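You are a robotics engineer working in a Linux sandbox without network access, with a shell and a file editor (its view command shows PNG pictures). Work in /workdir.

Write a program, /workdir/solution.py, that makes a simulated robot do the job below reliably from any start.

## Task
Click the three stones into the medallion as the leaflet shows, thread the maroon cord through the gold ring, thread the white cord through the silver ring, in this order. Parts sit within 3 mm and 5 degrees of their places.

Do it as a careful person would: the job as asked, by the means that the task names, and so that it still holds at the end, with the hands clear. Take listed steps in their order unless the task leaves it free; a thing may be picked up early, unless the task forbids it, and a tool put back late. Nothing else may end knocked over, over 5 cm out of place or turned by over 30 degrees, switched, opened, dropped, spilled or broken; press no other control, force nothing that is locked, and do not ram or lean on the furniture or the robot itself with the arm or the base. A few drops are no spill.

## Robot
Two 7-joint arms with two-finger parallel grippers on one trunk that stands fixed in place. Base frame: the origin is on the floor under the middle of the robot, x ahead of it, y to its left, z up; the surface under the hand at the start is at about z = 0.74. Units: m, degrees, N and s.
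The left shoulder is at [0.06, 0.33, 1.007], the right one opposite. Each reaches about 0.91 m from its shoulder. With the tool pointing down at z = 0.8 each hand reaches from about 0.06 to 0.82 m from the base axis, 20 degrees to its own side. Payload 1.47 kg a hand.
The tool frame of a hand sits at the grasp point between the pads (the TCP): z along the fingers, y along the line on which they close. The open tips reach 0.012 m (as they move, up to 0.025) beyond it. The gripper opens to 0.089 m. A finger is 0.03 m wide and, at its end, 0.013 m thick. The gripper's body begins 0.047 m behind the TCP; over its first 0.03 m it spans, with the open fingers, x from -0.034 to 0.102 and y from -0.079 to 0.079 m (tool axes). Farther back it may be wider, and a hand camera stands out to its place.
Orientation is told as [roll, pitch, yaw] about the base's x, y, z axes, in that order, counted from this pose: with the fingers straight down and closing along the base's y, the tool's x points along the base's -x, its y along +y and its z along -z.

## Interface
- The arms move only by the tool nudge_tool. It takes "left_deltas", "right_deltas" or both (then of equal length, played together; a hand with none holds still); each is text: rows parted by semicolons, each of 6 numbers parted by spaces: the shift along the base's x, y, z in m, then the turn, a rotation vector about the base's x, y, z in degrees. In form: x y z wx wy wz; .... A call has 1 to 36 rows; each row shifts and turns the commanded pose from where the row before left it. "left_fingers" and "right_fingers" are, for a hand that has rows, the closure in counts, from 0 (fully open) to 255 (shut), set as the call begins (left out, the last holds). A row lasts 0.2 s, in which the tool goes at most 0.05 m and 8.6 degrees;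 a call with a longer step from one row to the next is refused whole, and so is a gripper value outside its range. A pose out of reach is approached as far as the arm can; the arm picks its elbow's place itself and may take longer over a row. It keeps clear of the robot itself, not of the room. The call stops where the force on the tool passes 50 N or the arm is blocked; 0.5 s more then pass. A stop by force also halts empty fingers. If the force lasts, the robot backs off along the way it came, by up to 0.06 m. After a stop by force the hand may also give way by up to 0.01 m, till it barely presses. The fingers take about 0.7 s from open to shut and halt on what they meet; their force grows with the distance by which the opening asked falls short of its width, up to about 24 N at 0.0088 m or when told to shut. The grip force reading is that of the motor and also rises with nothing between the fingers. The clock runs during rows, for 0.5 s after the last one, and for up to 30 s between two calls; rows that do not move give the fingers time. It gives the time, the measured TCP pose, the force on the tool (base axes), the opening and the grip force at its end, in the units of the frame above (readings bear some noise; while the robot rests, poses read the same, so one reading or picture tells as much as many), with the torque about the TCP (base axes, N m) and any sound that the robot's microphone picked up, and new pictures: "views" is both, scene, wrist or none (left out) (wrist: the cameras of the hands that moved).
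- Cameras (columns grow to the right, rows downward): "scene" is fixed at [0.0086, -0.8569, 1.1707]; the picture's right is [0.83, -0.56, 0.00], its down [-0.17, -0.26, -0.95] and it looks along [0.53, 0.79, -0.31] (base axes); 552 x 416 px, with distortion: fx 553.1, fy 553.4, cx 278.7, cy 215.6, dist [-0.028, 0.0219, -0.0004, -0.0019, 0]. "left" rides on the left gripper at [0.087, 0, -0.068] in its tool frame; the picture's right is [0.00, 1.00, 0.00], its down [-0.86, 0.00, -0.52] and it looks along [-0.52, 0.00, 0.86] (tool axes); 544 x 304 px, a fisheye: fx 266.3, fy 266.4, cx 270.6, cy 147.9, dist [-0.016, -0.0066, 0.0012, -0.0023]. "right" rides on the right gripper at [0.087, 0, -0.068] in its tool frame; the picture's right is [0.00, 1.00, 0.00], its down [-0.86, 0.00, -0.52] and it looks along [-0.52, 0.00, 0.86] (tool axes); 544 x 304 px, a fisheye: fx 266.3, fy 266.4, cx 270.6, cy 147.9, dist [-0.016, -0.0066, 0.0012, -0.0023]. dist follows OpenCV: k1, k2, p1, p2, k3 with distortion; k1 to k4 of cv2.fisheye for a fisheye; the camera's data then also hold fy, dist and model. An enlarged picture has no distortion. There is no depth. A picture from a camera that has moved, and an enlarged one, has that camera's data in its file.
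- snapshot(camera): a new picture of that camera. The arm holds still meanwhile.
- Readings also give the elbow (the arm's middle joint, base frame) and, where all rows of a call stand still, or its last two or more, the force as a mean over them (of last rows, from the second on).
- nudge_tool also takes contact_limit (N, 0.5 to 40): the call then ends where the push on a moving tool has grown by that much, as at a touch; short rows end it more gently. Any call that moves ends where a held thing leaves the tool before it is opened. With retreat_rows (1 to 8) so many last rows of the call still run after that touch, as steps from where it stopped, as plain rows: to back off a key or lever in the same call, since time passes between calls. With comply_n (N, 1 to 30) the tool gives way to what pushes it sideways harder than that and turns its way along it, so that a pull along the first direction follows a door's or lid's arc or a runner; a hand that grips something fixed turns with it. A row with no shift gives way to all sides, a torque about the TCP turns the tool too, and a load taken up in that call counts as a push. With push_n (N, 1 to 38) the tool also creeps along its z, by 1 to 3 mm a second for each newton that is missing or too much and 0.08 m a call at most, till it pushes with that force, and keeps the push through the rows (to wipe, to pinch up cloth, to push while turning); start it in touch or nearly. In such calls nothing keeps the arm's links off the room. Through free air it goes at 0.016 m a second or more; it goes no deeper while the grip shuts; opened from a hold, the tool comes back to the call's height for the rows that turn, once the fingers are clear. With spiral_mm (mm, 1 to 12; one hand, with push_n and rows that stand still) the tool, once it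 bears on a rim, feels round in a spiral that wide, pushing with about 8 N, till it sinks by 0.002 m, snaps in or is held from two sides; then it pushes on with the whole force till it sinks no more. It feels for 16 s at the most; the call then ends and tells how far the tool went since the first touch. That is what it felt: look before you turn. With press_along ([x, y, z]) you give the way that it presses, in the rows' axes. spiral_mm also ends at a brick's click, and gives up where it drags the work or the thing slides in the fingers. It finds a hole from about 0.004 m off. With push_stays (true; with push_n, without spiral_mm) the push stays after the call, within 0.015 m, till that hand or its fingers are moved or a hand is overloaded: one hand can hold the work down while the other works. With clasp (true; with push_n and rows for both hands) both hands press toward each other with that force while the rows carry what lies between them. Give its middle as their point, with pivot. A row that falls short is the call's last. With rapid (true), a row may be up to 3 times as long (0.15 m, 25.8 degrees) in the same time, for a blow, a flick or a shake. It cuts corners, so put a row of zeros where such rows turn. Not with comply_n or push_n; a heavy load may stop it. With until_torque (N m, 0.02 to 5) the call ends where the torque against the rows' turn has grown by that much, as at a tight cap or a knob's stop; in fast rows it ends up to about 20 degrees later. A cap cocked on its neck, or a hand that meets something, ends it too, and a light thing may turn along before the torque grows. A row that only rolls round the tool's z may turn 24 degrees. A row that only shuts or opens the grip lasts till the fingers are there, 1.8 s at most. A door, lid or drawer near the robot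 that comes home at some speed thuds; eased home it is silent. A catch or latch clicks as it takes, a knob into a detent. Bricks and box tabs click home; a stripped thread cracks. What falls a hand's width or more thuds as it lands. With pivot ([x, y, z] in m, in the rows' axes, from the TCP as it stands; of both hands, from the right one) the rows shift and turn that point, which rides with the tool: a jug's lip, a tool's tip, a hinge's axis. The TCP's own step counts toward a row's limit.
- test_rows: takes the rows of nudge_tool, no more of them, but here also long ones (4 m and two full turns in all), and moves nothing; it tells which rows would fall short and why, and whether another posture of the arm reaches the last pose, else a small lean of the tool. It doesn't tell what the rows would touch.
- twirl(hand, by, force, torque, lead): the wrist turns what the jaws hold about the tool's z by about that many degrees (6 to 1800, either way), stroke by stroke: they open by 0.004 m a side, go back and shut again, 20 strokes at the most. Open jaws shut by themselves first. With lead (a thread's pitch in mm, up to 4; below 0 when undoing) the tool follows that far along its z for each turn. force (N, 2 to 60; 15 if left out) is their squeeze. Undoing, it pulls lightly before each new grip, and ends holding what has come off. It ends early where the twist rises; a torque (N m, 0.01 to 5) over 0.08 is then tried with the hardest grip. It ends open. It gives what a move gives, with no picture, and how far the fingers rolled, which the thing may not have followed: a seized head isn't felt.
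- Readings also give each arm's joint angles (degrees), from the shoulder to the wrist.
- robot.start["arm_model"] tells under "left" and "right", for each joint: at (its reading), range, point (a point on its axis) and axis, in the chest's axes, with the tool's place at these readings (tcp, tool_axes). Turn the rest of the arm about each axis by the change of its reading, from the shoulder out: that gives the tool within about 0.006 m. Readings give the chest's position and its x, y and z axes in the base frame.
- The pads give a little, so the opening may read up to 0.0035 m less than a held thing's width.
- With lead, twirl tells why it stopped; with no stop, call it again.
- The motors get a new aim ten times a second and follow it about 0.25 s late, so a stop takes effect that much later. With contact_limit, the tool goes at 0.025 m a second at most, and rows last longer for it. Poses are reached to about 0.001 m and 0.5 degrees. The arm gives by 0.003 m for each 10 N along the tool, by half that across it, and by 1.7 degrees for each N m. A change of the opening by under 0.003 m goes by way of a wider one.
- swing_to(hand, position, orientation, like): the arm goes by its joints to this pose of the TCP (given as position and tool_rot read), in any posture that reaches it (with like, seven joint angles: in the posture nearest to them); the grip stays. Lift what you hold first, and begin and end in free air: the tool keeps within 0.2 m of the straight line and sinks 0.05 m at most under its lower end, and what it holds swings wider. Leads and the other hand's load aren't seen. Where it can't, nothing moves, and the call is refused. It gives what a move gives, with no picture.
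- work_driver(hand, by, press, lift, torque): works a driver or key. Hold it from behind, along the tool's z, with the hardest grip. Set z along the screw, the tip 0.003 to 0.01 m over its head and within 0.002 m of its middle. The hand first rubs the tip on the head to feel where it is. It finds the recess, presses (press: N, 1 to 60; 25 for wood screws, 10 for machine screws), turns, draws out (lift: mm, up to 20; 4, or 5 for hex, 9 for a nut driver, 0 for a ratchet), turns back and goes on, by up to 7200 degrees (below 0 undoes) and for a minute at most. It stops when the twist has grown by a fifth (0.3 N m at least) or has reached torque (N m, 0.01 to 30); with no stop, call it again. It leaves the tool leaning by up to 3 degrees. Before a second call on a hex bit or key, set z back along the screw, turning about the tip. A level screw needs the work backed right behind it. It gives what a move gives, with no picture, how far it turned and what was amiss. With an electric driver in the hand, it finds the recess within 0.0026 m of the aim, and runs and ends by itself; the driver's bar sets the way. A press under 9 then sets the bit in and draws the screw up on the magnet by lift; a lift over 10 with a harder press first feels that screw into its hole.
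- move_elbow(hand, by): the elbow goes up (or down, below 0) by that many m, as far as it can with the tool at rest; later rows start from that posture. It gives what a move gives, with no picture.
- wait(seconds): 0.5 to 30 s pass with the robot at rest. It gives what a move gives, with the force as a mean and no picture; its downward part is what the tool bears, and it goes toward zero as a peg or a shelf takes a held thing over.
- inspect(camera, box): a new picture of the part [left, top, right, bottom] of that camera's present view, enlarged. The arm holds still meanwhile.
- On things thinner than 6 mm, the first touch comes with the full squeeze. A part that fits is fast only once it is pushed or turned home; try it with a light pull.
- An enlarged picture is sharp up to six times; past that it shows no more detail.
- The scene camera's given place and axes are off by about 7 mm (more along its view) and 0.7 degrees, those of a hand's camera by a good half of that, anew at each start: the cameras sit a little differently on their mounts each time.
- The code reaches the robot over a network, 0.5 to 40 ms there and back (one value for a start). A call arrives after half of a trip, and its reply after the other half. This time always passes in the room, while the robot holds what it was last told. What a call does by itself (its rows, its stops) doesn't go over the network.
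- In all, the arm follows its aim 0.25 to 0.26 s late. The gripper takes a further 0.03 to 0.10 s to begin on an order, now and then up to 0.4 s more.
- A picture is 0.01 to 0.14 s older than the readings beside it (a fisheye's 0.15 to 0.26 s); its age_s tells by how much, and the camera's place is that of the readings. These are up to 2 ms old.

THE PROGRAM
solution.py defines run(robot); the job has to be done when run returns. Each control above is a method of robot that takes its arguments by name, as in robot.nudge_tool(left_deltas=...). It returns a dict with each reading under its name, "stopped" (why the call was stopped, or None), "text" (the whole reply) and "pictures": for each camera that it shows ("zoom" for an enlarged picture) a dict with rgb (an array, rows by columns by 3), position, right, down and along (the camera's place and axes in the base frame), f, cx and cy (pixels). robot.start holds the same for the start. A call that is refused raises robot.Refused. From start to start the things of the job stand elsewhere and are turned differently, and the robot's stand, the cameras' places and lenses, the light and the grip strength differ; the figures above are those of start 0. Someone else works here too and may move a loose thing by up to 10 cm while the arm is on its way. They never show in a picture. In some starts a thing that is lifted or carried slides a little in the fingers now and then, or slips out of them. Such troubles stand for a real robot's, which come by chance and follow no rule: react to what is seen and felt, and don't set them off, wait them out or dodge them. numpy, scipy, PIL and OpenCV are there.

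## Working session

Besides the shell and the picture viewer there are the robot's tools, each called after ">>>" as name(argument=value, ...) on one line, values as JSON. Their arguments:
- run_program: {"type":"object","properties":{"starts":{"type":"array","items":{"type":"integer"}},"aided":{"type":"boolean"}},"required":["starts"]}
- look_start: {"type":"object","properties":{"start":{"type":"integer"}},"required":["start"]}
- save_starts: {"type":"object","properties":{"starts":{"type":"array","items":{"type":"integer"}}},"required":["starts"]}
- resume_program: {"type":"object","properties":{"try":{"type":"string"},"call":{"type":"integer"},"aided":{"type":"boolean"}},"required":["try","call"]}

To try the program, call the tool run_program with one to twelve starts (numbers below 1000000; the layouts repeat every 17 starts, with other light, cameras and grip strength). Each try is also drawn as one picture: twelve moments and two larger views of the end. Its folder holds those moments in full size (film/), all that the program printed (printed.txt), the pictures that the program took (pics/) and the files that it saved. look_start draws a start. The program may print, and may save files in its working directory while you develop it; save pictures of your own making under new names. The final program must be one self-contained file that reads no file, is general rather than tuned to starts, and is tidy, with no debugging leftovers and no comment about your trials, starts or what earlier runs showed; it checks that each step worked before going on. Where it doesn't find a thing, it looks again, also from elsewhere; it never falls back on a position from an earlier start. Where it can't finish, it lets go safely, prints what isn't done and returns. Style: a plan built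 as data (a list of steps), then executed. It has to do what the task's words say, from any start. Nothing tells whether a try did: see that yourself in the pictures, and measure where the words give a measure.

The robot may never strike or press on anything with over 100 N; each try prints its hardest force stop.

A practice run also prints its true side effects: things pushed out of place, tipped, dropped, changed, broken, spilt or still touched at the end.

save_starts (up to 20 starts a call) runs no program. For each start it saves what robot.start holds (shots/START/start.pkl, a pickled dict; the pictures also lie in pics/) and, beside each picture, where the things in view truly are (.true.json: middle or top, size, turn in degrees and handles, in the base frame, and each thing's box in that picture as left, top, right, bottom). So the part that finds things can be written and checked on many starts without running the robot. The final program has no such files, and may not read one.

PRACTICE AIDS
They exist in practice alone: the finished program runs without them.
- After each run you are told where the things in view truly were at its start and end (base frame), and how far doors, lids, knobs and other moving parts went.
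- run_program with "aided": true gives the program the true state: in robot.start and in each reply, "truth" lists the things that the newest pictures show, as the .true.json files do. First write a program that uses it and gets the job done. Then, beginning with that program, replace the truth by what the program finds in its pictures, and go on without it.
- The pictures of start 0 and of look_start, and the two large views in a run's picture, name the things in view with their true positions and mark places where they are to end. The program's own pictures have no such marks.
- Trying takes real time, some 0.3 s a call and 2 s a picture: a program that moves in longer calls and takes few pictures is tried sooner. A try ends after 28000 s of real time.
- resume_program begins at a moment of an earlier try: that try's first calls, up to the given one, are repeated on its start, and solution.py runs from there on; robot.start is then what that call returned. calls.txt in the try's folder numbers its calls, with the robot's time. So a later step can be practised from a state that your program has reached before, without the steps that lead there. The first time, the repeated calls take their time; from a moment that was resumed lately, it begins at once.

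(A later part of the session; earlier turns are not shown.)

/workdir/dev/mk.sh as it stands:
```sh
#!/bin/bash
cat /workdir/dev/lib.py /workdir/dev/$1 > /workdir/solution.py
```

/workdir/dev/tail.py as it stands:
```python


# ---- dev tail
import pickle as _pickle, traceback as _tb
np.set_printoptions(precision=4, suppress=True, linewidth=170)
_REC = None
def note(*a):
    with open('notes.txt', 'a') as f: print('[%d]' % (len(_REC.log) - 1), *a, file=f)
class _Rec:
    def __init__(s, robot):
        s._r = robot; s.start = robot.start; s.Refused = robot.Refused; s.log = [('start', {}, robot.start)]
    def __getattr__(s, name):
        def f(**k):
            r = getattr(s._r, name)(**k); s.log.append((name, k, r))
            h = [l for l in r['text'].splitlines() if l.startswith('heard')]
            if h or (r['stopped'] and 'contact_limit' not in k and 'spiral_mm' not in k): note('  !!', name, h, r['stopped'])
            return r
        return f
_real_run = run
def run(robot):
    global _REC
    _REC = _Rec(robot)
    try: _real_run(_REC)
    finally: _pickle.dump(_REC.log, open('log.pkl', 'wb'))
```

View /tmp/a.png

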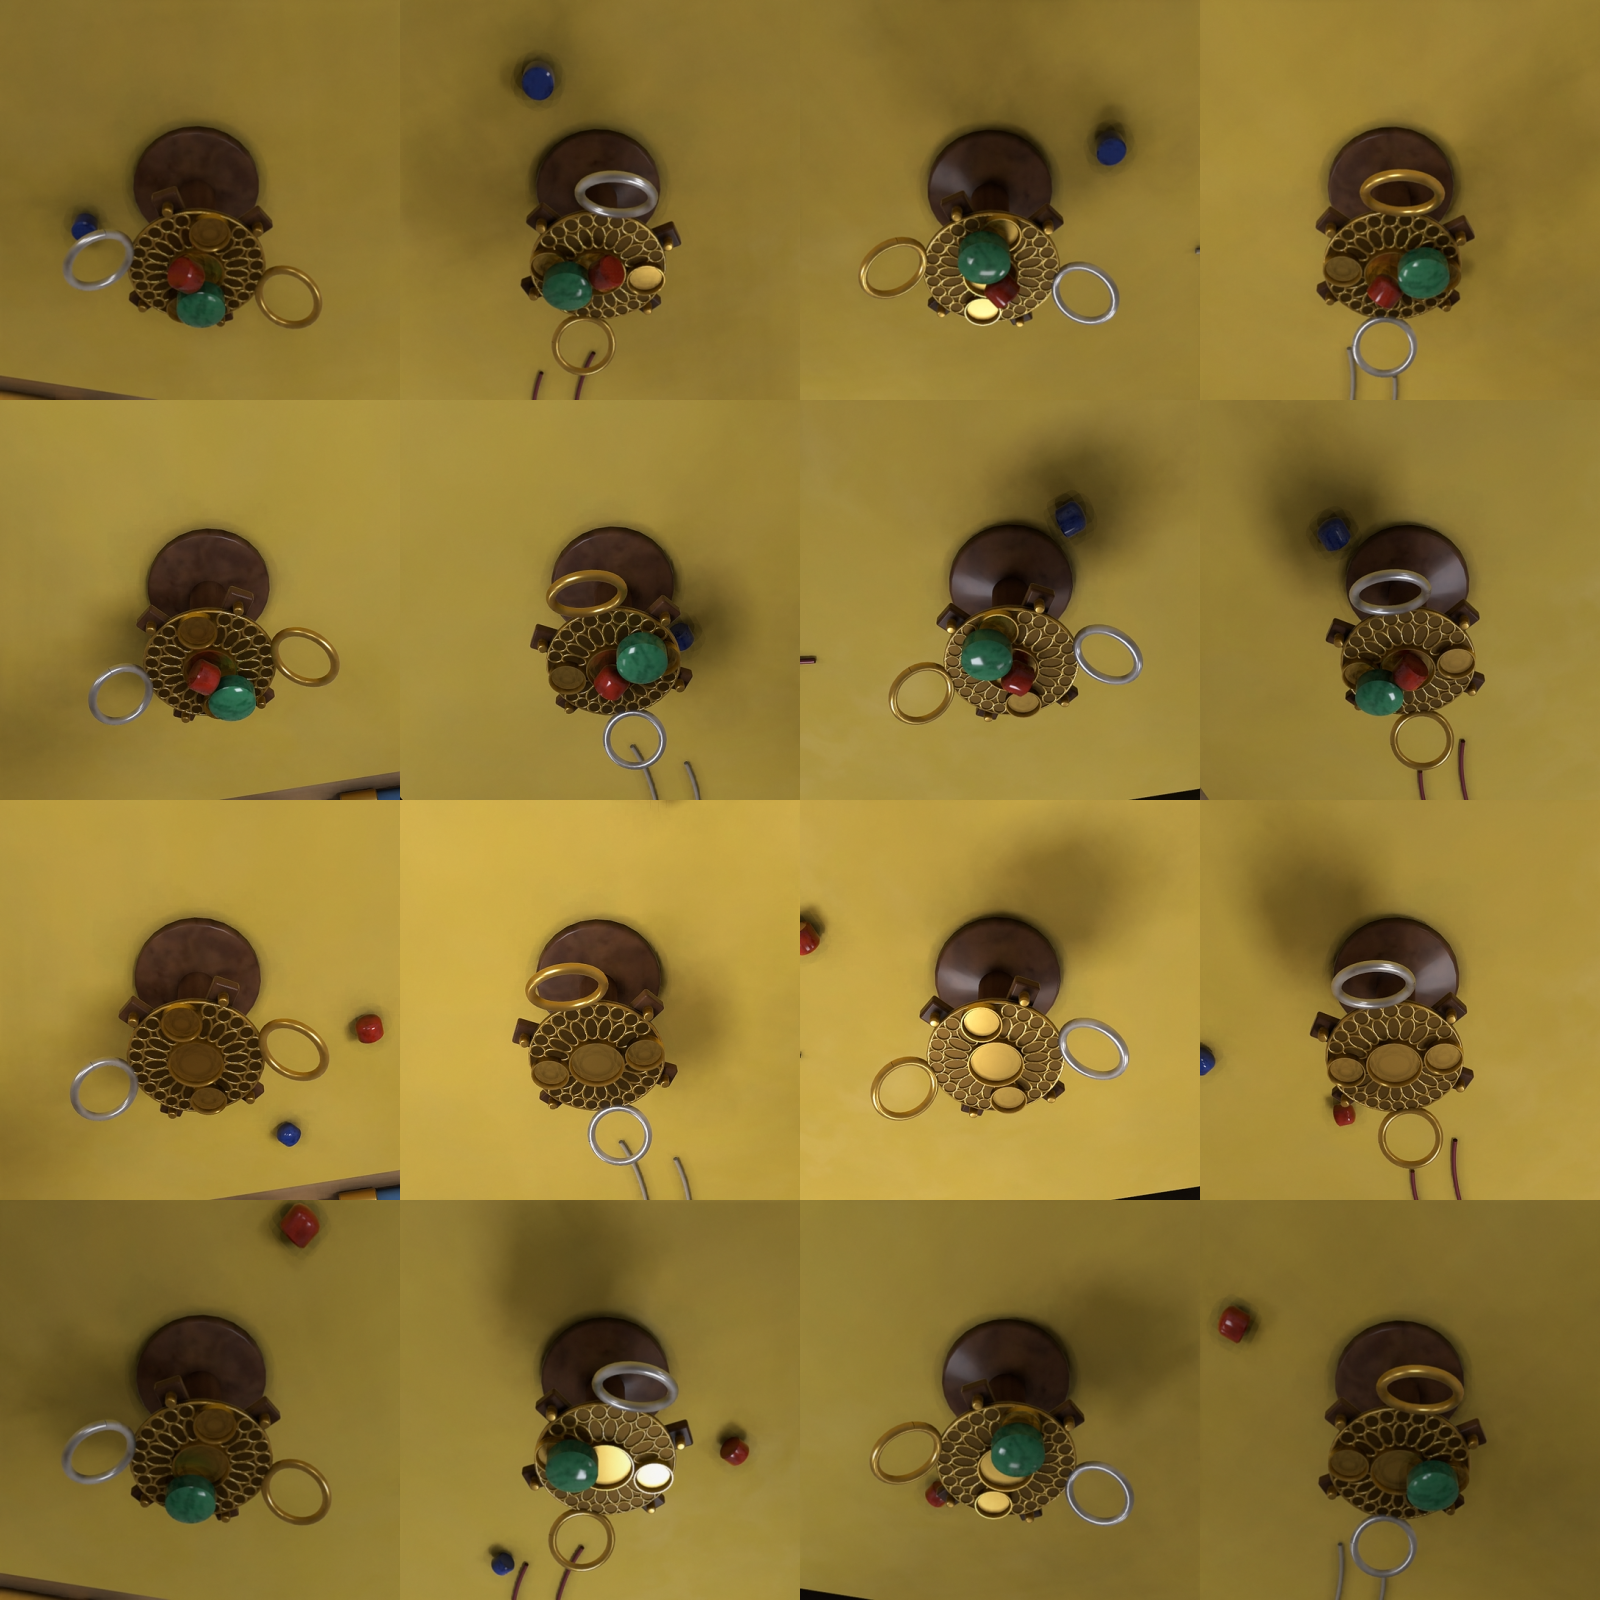

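```bash
cd /workdir && cat mk.sh && cat src/00_base.py src/10_medallion.py
```

```text
#!/bin/bash
# mk.sh dev [extra]  -> solution.py with logging;  mk.sh final -> clean solution.py
cd /workdir
if [ "$1" = final ]; then cat src/*.py | grep -v '# DEV$' > solution.py; else cat src/*.py $2 dev/tail.py > solution.py; fi
python -m py_compile solution.py && wc -l solution.py
"""Click three stones into a medallion and thread a cord through each of its two rings.

Lengths are in metres, angles in degrees. A hand's pose is told by its TCP, its yaw (the
heading in which its camera looks) and its tilt (above zero the camera's side is raised).
"""
from dataclasses import dataclass

import cv2
import numpy as np
from scipy.ndimage import binary_fill_holes, map_coordinates
from scipy.optimize import least_squares
from scipy.spatial.transform import Rotation

UP = np.array([0.0, 0.0, 1.0])

# The robot.
TIP = 0.0247                    # reach of the nearly shut fingertips beyond the TCP
FINGER_HALF = 0.015             # half of a finger's width
FINGER_THICK = 0.013
CAMERA_AT = np.array([0.087, 0.0, -0.068])
MOUNT_AXES = np.array([[0, -0.8558, -0.5173], [1, 0, 0], [0, -0.5173, 0.8558]])     # the camera's, as columns
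CLEAR_SIGHT = 18.0              # angle from the tool's axis to the middle of the camera's free field
OUTWARD = {"left": 1, "right": -1}
YAW_RANGE = (0.0, 285.0)        # of either hand, counted toward its own side
TABLE_Z = 0.74


class Setback(Exception):
    """A try at a step went wrong."""


class Slipped(Setback):
    """The held thing left the fingers."""


def unit(vector):
    return vector / np.linalg.norm(vector)


def heading(yaw):
    angle = np.radians(yaw)
    return np.stack([np.cos(angle), np.sin(angle), 0 * angle], -1)


def bearing(vector):
    return float(np.degrees(np.arctan2(vector[1], vector[0])))


def flat_distance(a, b):
    return np.linalg.norm((np.asarray(a) - np.asarray(b))[..., :2], axis=-1)


def tool_axes(yaw, tilt=0.0, roll=0.0):
    """The tool's x, y and z axes as columns."""
    return Rotation.from_euler("xyz", [roll, tilt, yaw], degrees=True).as_matrix() @ np.diag([-1.0, 1.0, -1.0])


def disc(radius):
    size = 2 * int(round(radius)) + 1
    return cv2.getStructuringElement(cv2.MORPH_ELLIPSE, (size, size))


# ---------------------------------------------------------------------------------------------
# Pictures


class View:
    """A hand camera's picture, with its colours told relative to the yellow board.

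    The three channels are logarithms of ratios, so shade and colour cast drop out of the first
    two: `green` is green against red, `blue` is blue against both, `light` is the brightness.
    """

    def __init__(self, picture, hand):
        self.picture, self.hand = picture, hand
        self.rgb = np.asarray(picture["rgb"])
        red, green, blue = np.log(cv2.GaussianBlur(self.rgb.astype(np.float32) + 4, (0, 0), 0.8)).transpose(2, 0, 1)
        channels = np.stack([green - red, blue - (red + green) / 2, (red + green) / 2])
        yellow = (channels[0] > -0.35) & (channels[0] < 0.15) & (channels[2] > np.percentile(channels[2], 30))
        if yellow.sum() < 500:
            yellow[:] = True
        yellow &= channels[1] <= np.percentile(channels[1][yellow], 10) + 0.15
        self.green, self.blue, self.light = channels - np.median(channels[:, yellow], axis=1)[:, None, None]

    def camera(self, mount=None):
        """The camera's true place, and its axes (right, down, along) as rows."""
        mount = self.hand.mount if mount is None else mount
        axes = np.array([self.picture[name] for name in ("right", "down", "along")])
        return self.picture["position"] + mount[:3] @ axes, Rotation.from_rotvec(mount[3:]).as_matrix().T @ axes

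    def project(self, points, mount=None):
        origin, axes = self.camera(mount)
        return to_pixels(self.picture, (points - origin) @ axes.T)

    def ray(self, pixel):
        """Origin and direction of the line of sight through a pixel of an enlarged picture."""
        origin, axes = self.camera()
        picture = self.picture
        return origin, unit(np.array([pixel[0] - picture["cx"], pixel[1] - picture["cy"], picture["f"]]) @ axes)

    def scale(self, point):
        """Pixels for each metre at this point."""
        origin, axes = self.camera()
        return self.picture["f"] / ((point - origin) @ axes[2])

    @staticmethod
    def sample(channel, pixels, outside=0.0):
        return map_coordinates(channel, np.moveaxis(pixels, -1, 0)[::-1], order=1, cval=outside)


def to_pixels(lens, points):
    """Pixels of points that are given in the camera's axes."""
    across, depth = points[..., :2], points[..., 2:]
    if lens.get("model") == "fisheye":
        radius = np.linalg.norm(across, axis=-1, keepdims=True) + 1e-9
        angle = np.arctan2(radius, depth)
        bent = angle * (1 + sum(k * angle ** (2 * i + 2) for i, k in enumerate(lens["dist"])))
        across = across * bent / radius
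    else:
        across = across / np.maximum(depth, 1e-3)
    return across * [lens["f"], lens.get("fy", lens["f"])] + [lens["cx"], lens["cy"]]


class Plan:
    """A view redrawn as seen from straight above, true to scale at one height."""

    def __init__(self, view, centre, half_size, pitch=0.001):
        self.pitch = pitch
        self.corner = np.array(centre, float) - [half_size[0], half_size[1], 0.0]
        cells = np.mgrid[:int(2 * half_size[0] / pitch), :int(2 * half_size[1] / pitch)]
        self.points = self.point(np.stack([cells[1], cells[0]], -1))
        pixels = view.project(self.points)
        self.green, self.blue = view.sample(view.green, pixels), view.sample(view.blue, pixels, 1.0)
        self.light = view.sample(view.light, pixels, -3.0)
        self.bare = (self.blue < 0.2) & (abs(self.green) < 0.12)
        self.board = self._outline(self.bare)

    def _outline(self, bare):
        solid = cv2.morphologyEx(bare.astype(np.uint8), cv2.MORPH_OPEN, disc(0.012 / self.pitch))
        board = np.zeros_like(solid)
        if solid.any():
            cv2.fillConvexPoly(board, cv2.convexHull(cv2.findNonZero(solid)), 1)
        return board > 0

    def point(self, cell):
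        """The place of a cell that is given as (column, row)."""
        cell = np.asarray(cell, float)
        return self.corner + np.stack([cell[..., 1], cell[..., 0], 0 * cell[..., 0]], -1) * self.pitch

    def at(self, channel, points):
        """A channel's values at these places."""
        return View.sample(np.asarray(channel, np.float32), (points - self.corner)[..., 1::-1] / self.pitch)


# ---------------------------------------------------------------------------------------------
# The arms


class Hand:
    """One arm with its gripper and camera."""

    def __init__(self, robot, side, sounds):
        self.robot, self.side, self.sounds = robot, side, sounds
        self.outward = OUTWARD[side]
        self.lens = robot.start["pictures"][side]
        self.mount = np.zeros(6)        # the camera's shift and turn on its mount, in its own axes
        self.read(robot.start)
        _, self.tilt, self.yaw = robot.start[side + "_tool_rot"]
        self.aim, self.aim_axes = self.position, self.axes

    def read(self, reply):
        roll, pitch, yaw = reply[self.side + "_tool_rot"]
        self.position, self.axes = np.array(reply[self.side + "_position"]), tool_axes(yaw, pitch, roll)
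        self.width = reply[self.side + "_width"]

    def call(self, control, **arguments):
        reply = getattr(self.robot, control)(**arguments)
        self.sounds += [line for line in reply["text"].splitlines() if line.startswith("heard")]
        return reply

    def rows(self, poses):
        """The rows that lead from the commanded pose through poses given as (position, yaw, tilt)."""
        rows, position, axes = [], self.aim, self.aim_axes
        for next_position, yaw, tilt in poses:
            next_axes = tool_axes(yaw, tilt)
            turn = Rotation.from_matrix(next_axes @ axes.T).as_rotvec(degrees=True)
            rows.append(" ".join(f"{value:.6f}" for value in (*(next_position - position), *turn)))
            position, axes = next_position, next_axes
        return {self.side + "_deltas": "; ".join(rows)}

    def line(self, start, goal, step=0.04, eased=False):
        """Poses along the straight line between two poses; an eased line starts and ends softly."""
        turn = np.hypot(goal[1] - start[1], goal[2] - start[2])
        count = max(1, np.linalg.norm(goal[0] - start[0]) / step, turn / 6.5)
        count = int(np.ceil(max(8, 2 * count) if eased else count))
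        shares = np.arange(1, count + 1) / count
        if eased:
            shares = shares - np.sin(2 * np.pi * shares) / (2 * np.pi)
        return [tuple(a + (b - a) * share for a, b in zip(start, goal)) for share in shares]

    @property
    def pose(self):
        return self.aim, self.yaw, self.tilt

    def follow(self, poses, opening=None, **options):
        """Play the poses as rows. Only a move with a contact limit may end early."""
        if opening is not None:
            options[self.side + "_fingers"] = int(np.clip(255 - opening / 0.000349, 0, 255))
        for first in range(0, len(poses), 36):
            part = poses[first:first + 36]
            reply = self.call("nudge_tool", **self.rows(part), **options)
            self.read(reply)
            aim, self.yaw, self.tilt = part[-1]
            self.aim, self.aim_axes = aim + 0.3 * (self.position - aim), tool_axes(self.yaw, self.tilt)
            if reply["stopped"] or "push_n" in options or np.linalg.norm(self.position - aim) > 0.005:
                self._adopt_reading()
            if reply["stopped"]:
                if "left the tool" in reply["stopped"]:
                    raise Slipped("it slipped out of the fingers")
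                if "contact_limit" not in options:
                    raise Setback(f"the {self.side} arm was stopped on its way")
                return

    def _adopt_reading(self):
        """Take the measured pose as the commanded one."""
        self.aim, self.aim_axes = self.position, self.axes
        self.yaw += (bearing(self.axes[:, 1]) - 90 - self.yaw + 180) % 360 - 180
        self.tilt = float(np.degrees(np.arcsin(self.axes[2, 0])))

    def goal(self, position=None, yaw=None, tilt=None):
        return (self.aim if position is None else np.asarray(position, float),
                self.yaw if yaw is None else yaw, self.tilt if tilt is None else tilt)

    def move(self, position=None, yaw=None, tilt=None, step=0.04, eased=False, rest=0, **options):
        """Go straight to a pose and stand there for `rest` rows."""
        goal = self.goal(position, yaw, tilt)
        self.follow(self.line(self.pose, goal, step, eased) + [goal] * rest, **options)

    def route(self, goal, floor, step=0.04):
        """Poses that lead to the goal and go across at the height `floor` or above it."""
        above = [(np.array([*pose[0][:2], max(pose[0][2], floor)]), *pose[1:]) for pose in (self.pose, goal)]
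        corners = [self.pose, *above, goal]
        return [pose for start, end in zip(corners, corners[1:]) for pose in self.line(start, end, step)]

    def travel(self, position, yaw, tilt, floor, step=0.04, rest=0, **options):
        goal = self.goal(position, yaw, tilt)
        self.follow(self.route(goal, floor, step) + [goal] * rest, **options)

    def home_in(self, position):
        """Correct the hand's place until its reading agrees with this one."""
        for _ in range(3):
            if abs(position - self.position).max() < 0.0006:
                break
            self.move(self.aim + 0.7 * (position - self.position), rest=1)

    def fingers(self, opening, **options):
        self.move(opening=opening, rest=3, **options)

    def rise(self, height, **options):
        """Go straight up to at least this height."""
        if self.aim[2] < height - 0.001:
            self.move([*self.aim[:2], height], **options)

    def wait(self, seconds):
        self.read(self.call("wait", seconds=seconds))

    def wrist_yaw(self, yaw):
        """This yaw as an angle within the wrist's range, or None if the wrist can't turn there."""
        turn = (yaw * self.outward - YAW_RANGE[0]) % 360 + YAW_RANGE[0]
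        return turn * self.outward if turn <= YAW_RANGE[1] else None

    def view_position(self, target, distance, yaw, tilt):
        """The TCP's place from which the camera has the target in the middle of its free field."""
        slant = np.radians(CLEAR_SIGHT - tilt)
        sight = np.sin(slant) * heading(yaw) - np.cos(slant) * UP
        return target - distance * sight - tool_axes(yaw, tilt) @ CAMERA_AT

    def snapshot(self):
        return View(self.call("snapshot", camera=self.side)["pictures"][self.side], self)

    def look(self, target, radius):
        """An enlarged view of what lies within the radius of the target."""
        seen = ((target - self.position) @ self.axes - CAMERA_AT) @ MOUNT_AXES
        height, width = np.shape(self.lens["rgb"])[:2]
        half = int(np.clip(self.lens["f"] * radius / np.linalg.norm(seen), 46, height // 2))
        column, row = np.clip(to_pixels(self.lens, seen), half, [width - half, height - half]).astype(int).tolist()
        box = [column - half, row - half, column + half, row + half]
        return View(self.call("inspect", camera=self.side, box=box)["pictures"]["zoom"], self)


# ---------------------------------------------------------------------------------------------
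# The medallion

RING_SIDE = {"gold": 1, "silver": -1}   # along the medallion's y; its x runs through the cups
RING_OUT = 0.0387                       # from the medallion's middle to a ring's
RING_RADIUS = 0.0129                    # to the middle of the wire
RING_WIRE = 0.0035
RING_SLOPE = 30.0                       # a ring's outer side is raised by this much
RING_HEIGHT = 0.0685                    # above the board
CUP_FLOOR = -0.0055                     # relative to the rings' middles
WIRE_ANGLES = np.arange(-150, 151, 7.5)


@dataclass
class Medallion:
    """The medallion's pose: the point midway between the rings' middles, and its yaw."""

    centre: np.ndarray
    yaw: float

    def point(self, local):
        return self.centre + np.asarray(local) @ Rotation.from_euler("z", self.yaw, degrees=True).as_matrix().T

    def in_ring(self, ring, outward=0.0, across=0.0, above=0.0):
        """Points that are given in the axes of a ring."""
        side, slope = RING_SIDE[ring], np.radians(RING_SLOPE)
        y = side * (RING_OUT + outward * np.cos(slope) - above * np.sin(slope))
        z = outward * np.sin(slope) + above * np.cos(slope)
        return self.point(np.stack(np.broadcast_arrays(across, y, z), -1))

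    def wire(self, ring, angles):
        angles = np.radians(angles)
        return self.in_ring(ring, RING_RADIUS * np.cos(angles), RING_RADIUS * np.sin(angles))

    @property
    def board_z(self):
        return self.centre[2] - RING_HEIGHT

    def clearance(self, points):
        """How far, seen from above, points are from the medallion with its rings and its stand."""
        parts = [((0, 0), 0.030)] + [((0, side * RING_OUT), 0.015) for side in (1, -1)]
        parts += [((x, y), 0.006) for x in (0.023, -0.023) for y in (0.023, -0.023)]
        return np.min([flat_distance(points, self.point([*at, 0])) - radius for at, radius in parts], axis=0)

    def covers(self, view, points):
        """Whether the medallion or its stand lies in the lines of sight to these points."""
        origin, _ = view.camera()
        parts = [((0, 0, -0.003), 0.035)] + [((0, side * RING_OUT, 0), 0.018) for side in (1, -1)]
        parts += [((0, 0, -depth), 0.012) for depth in (0.02, 0.035, 0.05)] + [((0, 0, 0.004 - RING_HEIGHT), 0.03)]
        sights = (points - origin) / (points - origin)[..., 2:]
        return np.any([flat_distance(origin + sights * (self.point(at) - origin)[2], self.point(at)) < radius
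                       for at, radius in parts], axis=0)


def ring_signal(picture, ring):
    """About one on the ring's metal and zero on the board."""
    return np.clip(-picture.green / 0.11 if ring == "gold" else picture.blue / 0.7, -0.3, 1.2)


def spot_medallion(view, around):
    """The rough place of the medallion in a wide view, or None: the largest brownish patch."""
    plan = Plan(view, around, (0.3, 0.5), 0.002)
    board = cv2.erode(plan.board.astype(np.uint8), disc(0.015 / plan.pitch))
    brown = cv2.blur(np.clip(-plan.green, 0, 0.15) * board, (21, 21))
    _, strength, _, cell = cv2.minMaxLoc(brown)
    return plan.point(cell) if strength > 0.04 else None


def spot_rings(view, around):
    """The medallion's rough pose from a view from above, or None."""
    plan = Plan(view, around, (0.1, 0.1), 0.0008)
    radius = np.hypot(*np.mgrid[-24:25, -24:25]) * plan.pitch
    on, off = abs(radius - 0.012) < 0.0016, abs(abs(radius - 0.012) - 0.005) < 0.001
    kernel = on / on.sum() - off / off.sum()
    gold, silver = (cv2.filter2D(ring_signal(plan, ring), -1, kernel) for ring in ("gold", "silver"))
    _, silver_score, _, silver_cell = cv2.minMaxLoc(silver)
    rows, columns = np.indices(gold.shape)
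    apart = np.hypot(columns - silver_cell[0], rows - silver_cell[1]) * plan.pitch
    _, gold_score, _, gold_cell = cv2.minMaxLoc(gold * (abs(apart - 2 * RING_OUT) < 0.012))
    if min(silver_score, gold_score) < 0.2:
        return None
    gold_at, silver_at = plan.point(gold_cell), plan.point(silver_cell)
    return Medallion((gold_at + silver_at) / 2, (bearing(gold_at - silver_at) + 90) % 360 - 180)


def ring_marks(view, medallion, ring, reach):
    """Where the ring's wire shows against the board, within `reach` of where it is expected.

    Each row holds the angle on the ring, the pixel of the wire's middle and the wire's normal there.
    """
    signal, scale = ring_signal(view, ring), view.scale(medallion.in_ring(ring))
    pixels = view.project(medallion.wire(ring, WIRE_ANGLES))
    normals = (view.project(medallion.wire(ring, WIRE_ANGLES + 1)) - pixels)[:, ::-1] * [-1, 1]
    normals /= np.linalg.norm(normals, axis=1, keepdims=True)

    steps = np.arange(-reach, reach + 1e-6, 0.0005) * scale
    shifts = np.stack(np.meshgrid(steps, steps), -1).reshape(-1, 1, 2)
    inner, middle, outer = (view.sample(signal, pixels + shifts + side * RING_WIRE * scale * normals) for side in (-1, 0, 1))
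    pixels = pixels + shifts[np.clip(middle - np.maximum(inner, outer), 0, 1).sum(axis=1).argmax()]

    offsets = np.linspace(-0.004, 0.004, 41) * scale
    profiles = view.sample(signal, pixels[:, None] + offsets[:, None] * normals[:, None], outside=1.0)
    marks = []
    for angle, pixel, normal, profile in zip(WIRE_ANGLES, pixels, normals, profiles):
        sides = np.array([profile[:3].mean(), profile[-3:].mean()])
        if abs(sides).max() > 0.28 or profile.max() - sides.max() < 0.45:
            continue
        cover = np.clip(4 * (profile - sides.mean()) / (profile.max() - sides.mean()) - 1.2, 0, 1)
        solid = np.flatnonzero(cover > 0.5)
        cover[solid[0]:solid[-1]] = 1
        if abs(cover.sum() * 0.0002 - RING_WIRE) < 0.001:
            marks.append([angle, *(pixel + normal * (cover @ offsets) / cover.sum()), *normal])
    return np.array(marks).reshape(-1, 5)


def fit_medallion(medallion, views, reach, height_doubt, calibrate=False):
    """The medallion's pose that best explains its rings in these views, or None if they don't show.

    With `calibrate`, the place of the views' camera on its mount is fitted too, and kept.
    """
    hand = views[0].hand
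    sightings = [(view, ring, ring_marks(view, medallion, ring, reach)) for view in views for ring in RING_SIDE]
    if any(sum(len(marks) for _, name, marks in sightings if name == ring) < 8 * len(views) for ring in RING_SIDE):
        return None

    def misses(state):
        trial, mount = Medallion(state[:3], state[3]), state[4:] if calibrate else None
        return np.concatenate([
            ((view.project(trial.wire(ring, marks[:, 0]), mount) - marks[:, 1:3]) * marks[:, 3:]).sum(axis=1)
            / view.scale(medallion.centre) for view, ring, marks in sightings if len(marks)])

    def residuals(state):
        priors = [(state[2] - medallion.centre[2]) / height_doubt]
        if calibrate:
            priors += [*state[4:7] / 0.005, *state[7:] / np.radians(0.5)]
        return np.r_[misses(state) / 0.001, priors]

    start = np.r_[medallion.centre, medallion.yaw, hand.mount if calibrate else []]
    scales = np.r_[[0.001] * 3, 1.0, [0.001] * 3, [0.005] * 3][:len(start)]
    state = least_squares(residuals, start, x_scale=scales, loss="soft_l1", f_scale=0.5).x
    if np.median(abs(misses(state))) > 0.001:
        return None
    if calibrate:
        hand.mount = state[4:]
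    fit_medallion.miss = misses(state); fit_medallion.sightings = sightings  # DEV
    return Medallion(state[:3], state[3])
```

```bash
cd /workdir && cat src/20_bench.py src/30_stones.py
```

```text
# ---------------------------------------------------------------------------------------------
# The workplace

SEARCH_SPOTS = [(0.37, 0.0), (0.45, -0.2), (0.45, 0.2), (0.28, -0.2), (0.28, 0.2)]
CALIBRATION_VIEWS = [(0.19, 10, -15), (0.19, 90, 30), (0.3, 90, 0), (0.19, 180, -15), (0.19, 180, 30)]


class Bench:
    """The two hands, what they have heard, and what is known of the medallion."""

    def __init__(self, robot):
        self.refused = robot.Refused
        self.sounds = []
        self.hands = {side: Hand(robot, side, self.sounds) for side in OUTWARD}
        self.active = list(self.hands.values())
        self.medallion = None
        self.headroom = 0.055

    @property
    def safe_z(self):
        """The TCP's height at which fingers and a held stone pass over everything."""
        return self.medallion.centre[2] + self.headroom if self.medallion else TABLE_Z + 0.2

    def heard(self, sound, since):
        return any(sound in line for line in self.sounds[since:])

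    def park(self, hand):
        hand.travel([0.33, 0.47 * hand.outward, TABLE_Z + 0.33], 90 * hand.outward, 0, self.safe_z + 0.08)

    def use(self, side):
        """This hand, with the other one out of its way."""
        for hand in self.active:
            if hand.side != side:
                self.park(hand)
        self.active = [self.hands[side]]
        return self.hands[side]

    def best_hand(self, point):
        """The hand that reaches this point neither folded up nor stretched."""
        return self.use(min(OUTWARD, key=lambda side: abs(flat_distance(point, [0.06, 0.33 * OUTWARD[side], 0]) - 0.41)))

    def face(self, hand, target, distance, yaw, tilt=CLEAR_SIGHT):
        """Bring the hand's camera to where it sees the target from this distance."""
        hand.travel(hand.view_position(target, distance, yaw, tilt), yaw, tilt, self.safe_z, rest=1)

    def track_medallion(self, view):
        """Correct the medallion's pose from a view. Returns whether both rings showed."""
        found = fit_medallion(self.medallion, [view], 0.005, 0.0001)
        self.medallion = found or self.medallion
        return found is not None


def find_medallion(bench):
    """Find the medallion and both of its rings."""
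    for x, y in SEARCH_SPOTS:
        hand = bench.use("left" if y > 0 else "right")
        spot = np.array([x, y, TABLE_Z + 0.06])
        bench.face(hand, spot, 0.38, 10 * hand.outward)
        rough = spot_medallion(hand.snapshot(), spot)
        if rough is None:
            continue
        rough = rough + 0.02 * UP
        bench.face(hand, rough, 0.24, 10 * hand.outward)
        view = hand.look(rough, 0.09)
        guess = spot_rings(view, rough)
        bench.medallion = guess and fit_medallion(guess, [view], 0.004, 0.02)
        if bench.medallion:
            return
    raise Setback("the medallion was not found")


def calibrate(bench, side):
    """Look at the rings from all round, to learn their place and how the hand's camera sits."""
    hand = bench.use(side)
    for turn in (0, 35):
        views = []
        for distance, yaw, tilt in CALIBRATION_VIEWS:
            bench.face(hand, bench.medallion.centre, distance, (yaw + turn) * hand.outward, tilt)
            views.append(hand.look(bench.medallion.centre, 0.066))
        rough = fit_medallion(bench.medallion, views, 0.016, 0.02, calibrate=True)
        fine = rough and fit_medallion(rough, views, 0.002, 0.02, calibrate=True)
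        if fine:
            bench.medallion = fine
            note("calibrated", side, fine.centre, fine.yaw, hand.mount * 1e3)  # DEV
            return
    raise Setback(f"the {side} camera does not see the rings")


# ---------------------------------------------------------------------------------------------
# The stones

STONE_WALL, STONE_HEIGHT = 0.0077, 0.011    # a stone is a cylinder with a shallow dome
GRIP_HEIGHT = 0.0045                        # from a held stone's foot up to the fingertips
TAPS = 0.0013 * np.array([(0, 0), (1, 0), (-1, 0), (0, 1), (0, -1), (2, 0), (-2, 0), (1, 1), (-1, -1), (1, -1), (-1, 1)])
OUTLINE_ANGLES = np.arange(0, 360, 10)      # directions in a picture; 270 is up


@dataclass(frozen=True)
class Stone:
    name: str
    radius: float
    cup_x: float    # its cup's place along the medallion

    def signal(self, picture):
        """About one on this stone and zero on the board."""
        if self.name == "red":
            value = -picture.green / 0.8
        elif self.name == "green":
            value = picture.green / 0.8 - np.maximum(picture.blue - picture.green - 0.5, 0)
        else:
            value = (picture.blue - 1.5 * np.maximum(picture.green - 0.3 * picture.blue, 0)) / 1.5
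        return np.clip(value, 0, 1.5)

    def body(self, foot, axis=UP):
        """Points that span the stone, whose axis rises from the middle of its foot."""
        across = unit(np.cross(axis, [0.36, 0.48, 0.8] if abs(axis[2]) > 0.99 or abs(axis[2]) < 0.5 else UP))
        angles = np.radians(np.arange(0, 360, 7.5))[:, None]
        rim = self.radius * (np.cos(angles) * across + np.sin(angles) * np.cross(axis, across))
        dome = [(share, STONE_HEIGHT - (STONE_HEIGHT - STONE_WALL) * share ** 3) for share in (1, 0.85, 0.65, 0.35)]
        return np.concatenate([foot + share * rim + height * axis for share, height in [(1, 0), *dome]])


# As on the leaflet: seen from above with the gold ring to the left, red is nearest and blue farthest.
GREEN, RED, BLUE = Stone("green", 0.010, 0.0), Stone("red", 0.0065, -0.0197), Stone("blue", 0.0065, 0.0197)
STONES = (GREEN, RED, BLUE)


def extents(pixels, angles=OUTLINE_ANGLES):
    """How far a set of pixels reaches in each direction."""
    angles = np.radians(angles)
    return (pixels @ np.array([np.cos(angles), np.sin(angles)])).max(axis=0)


def stone_outline(view, stone, near, level=0.22):
    """The pixels of the stone's outline in a close view, or None if it is not about there."""
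    scale, expected = view.scale(near), view.project(near)
    mask = cv2.morphologyEx((stone.signal(view) > level).astype(np.uint8), cv2.MORPH_CLOSE, disc(0.0008 * scale))
    mask = cv2.morphologyEx(binary_fill_holes(mask).astype(np.uint8), cv2.MORPH_OPEN, disc(0.0028 * scale))
    full = np.pi * (stone.radius * scale) ** 2
    outlines = [contour[:, 0] for contour in cv2.findContours(mask, cv2.RETR_EXTERNAL, cv2.CHAIN_APPROX_NONE)[0]
                if 0.45 * full < cv2.contourArea(contour) < 1.9 * full
                and np.linalg.norm(contour[:, 0].mean(axis=0) - expected) < 0.02 * scale]
    return min(outlines, key=lambda outline: np.linalg.norm(outline.mean(axis=0) - expected), default=None)


def fit_upright(view, stone, foot):
    """The middle of an upright stone's foot, at the height of the guess, and the fit's miss."""
    outline = stone_outline(view, stone, foot + 0.005 * UP)
    if outline is None:
        return None, np.inf
    seen, scale = extents(outline), view.scale(foot)

    def misses(state):
        return (extents(view.project(stone.body(foot + [*state[:2], 0]))) - seen) / scale + state[2]

    fit = least_squares(misses, np.zeros(3), x_scale=0.001, loss="soft_l1", f_scale=0.0003)
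    note("upright", stone.name, foot + [*fit.x[:2], 0], "grow %.2f miss %.2f" % (fit.x[2] * 1e3, np.sqrt(np.mean(fit.fun ** 2)) * 1e3))  # DEV
    return foot + [*fit.x[:2], 0], np.sqrt(np.mean(fit.fun ** 2))


def spot_stones(view, bench):
    """The rough foot of each stone that a wide view shows on the board."""
    medallion = bench.medallion
    plan = Plan(view, medallion.centre - (RING_HEIGHT - 0.006) * UP, (0.25, 0.45), 0.0015)
    in_sight = plan.board & ~medallion.covers(view, plan.points)
    found = {}
    for stone in STONES:
        radius = np.hypot(*np.mgrid[-14:15, -14:15]) * plan.pitch - stone.radius
        on, off = radius < -0.002, abs(radius - 0.007) < 0.002
        signal = stone.signal(plan)
        score = cv2.filter2D(signal, -1, on / on.sum() - 2 * off / off.sum()) * in_sight
        _, best, _, cell = cv2.minMaxLoc(score)
        note("spot", stone.name, round(best, 2), plan.point(cell))  # DEV
        if best > 0.4:
            found[stone] = plan.point(cell) - 0.006 * UP
    return found


def find_stone(bench, stone):
    """Look over the board, from several places if need be. Returns the places of all loose stones seen."""
    for x, y in [(-0.08, 0), (-0.06, -0.18), (-0.06, 0.18), (0.08, -0.12), (0.08, 0.12)]:
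        spot = bench.medallion.centre + [x, y, -RING_HEIGHT]
        hand = bench.active[0] if y == 0 else bench.best_hand(spot)
        bench.face(hand, spot, 0.36, 180 * hand.outward)
        found = spot_stones(hand.snapshot(), bench)
        if stone in found:
            return found
    raise Setback(f"the {stone.name} stone was not found")


def gripper_clearance(medallion, tcp, yaw):
    """The room between the medallion and a gripper that reaches down to the board."""
    along = np.linspace(-1, 1, 13)
    outline = [(x * half_x, y * half_y, 0) for half_x, half_y in ((0.017, 0.047), (0.010, 0.087)) for x in (-1, 1) for y in along]
    return medallion.clearance(tcp + np.array(outline) @ tool_axes(yaw).T).min()


def finger_footprint(tcp, yaw, opening):
    """Points that cover the two fingertips, seen from above."""
    grid = [(x, side * (opening / 2 + y), 0) for x in np.linspace(-FINGER_HALF, FINGER_HALF, 7)
            for y in np.linspace(0, FINGER_THICK, 4) for side in (1, -1)]
    return tcp + np.array(grid) @ tool_axes(yaw).T


def stone_opening(stone):
    return 2 * stone.radius + 0.014


def stone_lead(stone):
    """How far ahead of the TCP a stone is held, so that the fingers keep off its neighbour."""
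    return 0.007 if stone.cup_x else 0.0


def choose_stone_yaw(bench, hand, stone, places):
    """The yaw at which the hand has most room for this stone and its camera sees it."""
    foot = places[stone]

    def merit(yaw):
        tcp = foot - stone_lead(stone) * heading(yaw)
        sight = foot - np.linspace(0.02, 0.075, 8)[:, None] * heading(yaw)
        fingers = finger_footprint(tcp, yaw, stone_opening(stone))
        rooms = [gripper_clearance(bench.medallion, tcp, yaw), bench.medallion.clearance(sight).min()]
        rooms += [flat_distance(fingers, place).min() - other.radius for other, place in places.items() if other != stone]
        return min(*rooms, 0.015) - 0.00002 * abs(yaw - 130 * hand.outward)

    return max(np.arange(30, 271, 10) * hand.outward, key=merit)


@dataclass
class Grip:
    """A stone in a hand: its foot in the tool frame, and the pose in which it was taken."""

    hand: Hand
    stone: Stone
    foot: np.ndarray
    origin: tuple

    @property
    def holds(self):
        return abs(self.hand.width - 2 * self.stone.radius) < 0.0022

    def let_go(self):
        self.hand.fingers(2 * self.stone.radius + 0.008)
        self.hand.move(self.hand.aim + 0.03 * UP, step=0.008)


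def pick_stone(bench, stone):
    """Take the stone up. Returns the grip."""
    places = find_stone(bench, stone)
    hand, foot = bench.best_hand(places[stone]), places[stone]
    yaw = choose_stone_yaw(bench, hand, stone, places)

    def grasp():
        return foot - stone_lead(stone) * heading(yaw) + (GRIP_HEIGHT + TIP) * UP

    hand.travel([*grasp()[:2], bench.safe_z], yaw, 0, bench.safe_z, opening=stone_opening(stone), rest=1)
    for height, pace in ((0.018, {"step": 0.02}), (0.0, {"step": 0.004, "contact_limit": 3})):
        foot, miss = fit_upright(hand.look(foot + 0.005 * UP, 0.025), stone, foot)
        if miss > 0.0006 or gripper_clearance(bench.medallion, grasp(), yaw) < 0.002:
            raise Setback("the stone does not stand free where it was seen")
        hand.move([*grasp()[:2], hand.aim[2]])
        hand.move(grasp() + height * UP, rest=1, **pace)
    if hand.position[2] > grasp()[2] + 0.003:
        raise Setback("the fingers met something on their way down")
    hand.home_in(grasp())
    for opening in (2 * stone.radius - 0.002, 2 * stone.radius + 0.004, 0):    # the first, light grip centres it
        hand.fingers(opening)
    grip = Grip(hand, stone, (foot - hand.position) @ hand.axes * [1, 0, 1], hand.pose)
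    note("grasp", hand.side, yaw, grip.foot * 1e3, hand.width)  # DEV
    if not grip.holds:
        grip.let_go()
        raise Setback("the fingers did not close on the stone")
    return grip


def put_back(bench, grip):
    """Set a held stone down where it was taken."""
    hand, (position, yaw, tilt) = grip.hand, grip.origin
    hand.travel(position + 0.01 * UP, yaw, tilt, bench.safe_z, step=0.025)
    hand.move(position - 0.002 * UP, step=0.002, contact_limit=2)
    grip.let_go()


def measure_slide(grip):
    """How far the held stone has moved in the fingers, across the line of sight; zero if unclear."""
    hand, stone = grip.hand, grip.stone
    foot = hand.position + hand.axes @ grip.foot
    view = hand.look(foot + 0.005 * UP, 0.02)
    expected, scale = view.project(stone.body(foot)), view.scale(foot + 0.005 * UP)
    left, right = (expected[:, 0].mean() + np.array([-0.3, 0.3]) * stone.radius * scale).astype(int)
    covered = np.clip(view.blue - 0.2 + np.abs(view.green), 0, 0.3)[:, left:right].mean(axis=1) / 0.3
    shifts, gaps = np.arange(-0.007, 0.007, 0.0001), np.array([-0.0012, -0.0006, -0.0002, 0.0002, 0.0006, 0.0012])
    score = sum(np.interp(edge + (shifts[:, None] + gaps) * scale, np.arange(len(covered)), covered) @ np.sign(gaps) * inward
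                for edge, inward in ((expected[:, 1].min(), 1), (expected[:, 1].max(), -1)))
    slide = shifts[score > score.max() - 0.2].mean() * view.camera()[1][1] @ hand.axes
    note("held", stone.name, slide * 1e3, "score %.1f" % score.max())  # DEV
    return slide * [1, 0, 1] * (score.max() > 2.5)


def cup_yaw(bench, hand, stone):
    """The yaw at which the hand comes to a cup from the medallion's rim."""
    return bench.medallion.yaw + (180 * hand.outward if stone.cup_x >= 0 else 0)


def click_in(bench, grip):
    """Lower the held stone into its cup, feeling round for it by taps, until it snaps in."""
    hand, stone = grip.hand, grip.stone
    yaw = cup_yaw(bench, hand, stone)

    def seat():
        return bench.medallion.point([stone.cup_x, 0, CUP_FLOOR]) - tool_axes(yaw) @ grip.foot

    hand.travel(seat() + 0.07 * UP, yaw, 0, bench.safe_z, step=0.025, rest=2)
    slide = measure_slide(grip)
    if not grip.holds or np.linalg.norm(slide) > 0.004:
        raise Setback("the stone has moved in the fingers")
    grip.foot = grip.foot + slide
    hand.move(seat() + 0.015 * UP, step=0.015, rest=2)
    bench.track_medallion(hand.look(bench.medallion.centre, 0.062))
    note("track", bench.medallion.centre, bench.medallion.yaw)  # DEV
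    since = len(bench.sounds)
    for tap in TAPS:
        above = seat() + tool_axes(yaw) @ [*tap, 0] + 0.005 * UP
        hand.move(above, step=0.005, rest=1)
        hand.home_in(above)
        hand.move(hand.aim - 0.009 * UP, step=0.0008, contact_limit=4)
        note("touch", (hand.position - seat()) * 1e3, bench.sounds[since:])  # DEV
        if bench.heard("snap", since):
            return
        hand.rise(above[2], step=0.005)
    raise Setback("the stone did not snap in")


def set_stone(bench, stone):
    """Click a stone into its cup."""
    grip = pick_stone(bench, stone)
    try:
        click_in(bench, grip)
    except (Setback, bench.refused):
        if grip.holds:
            put_back(bench, grip)
        raise
    grip.let_go()
```

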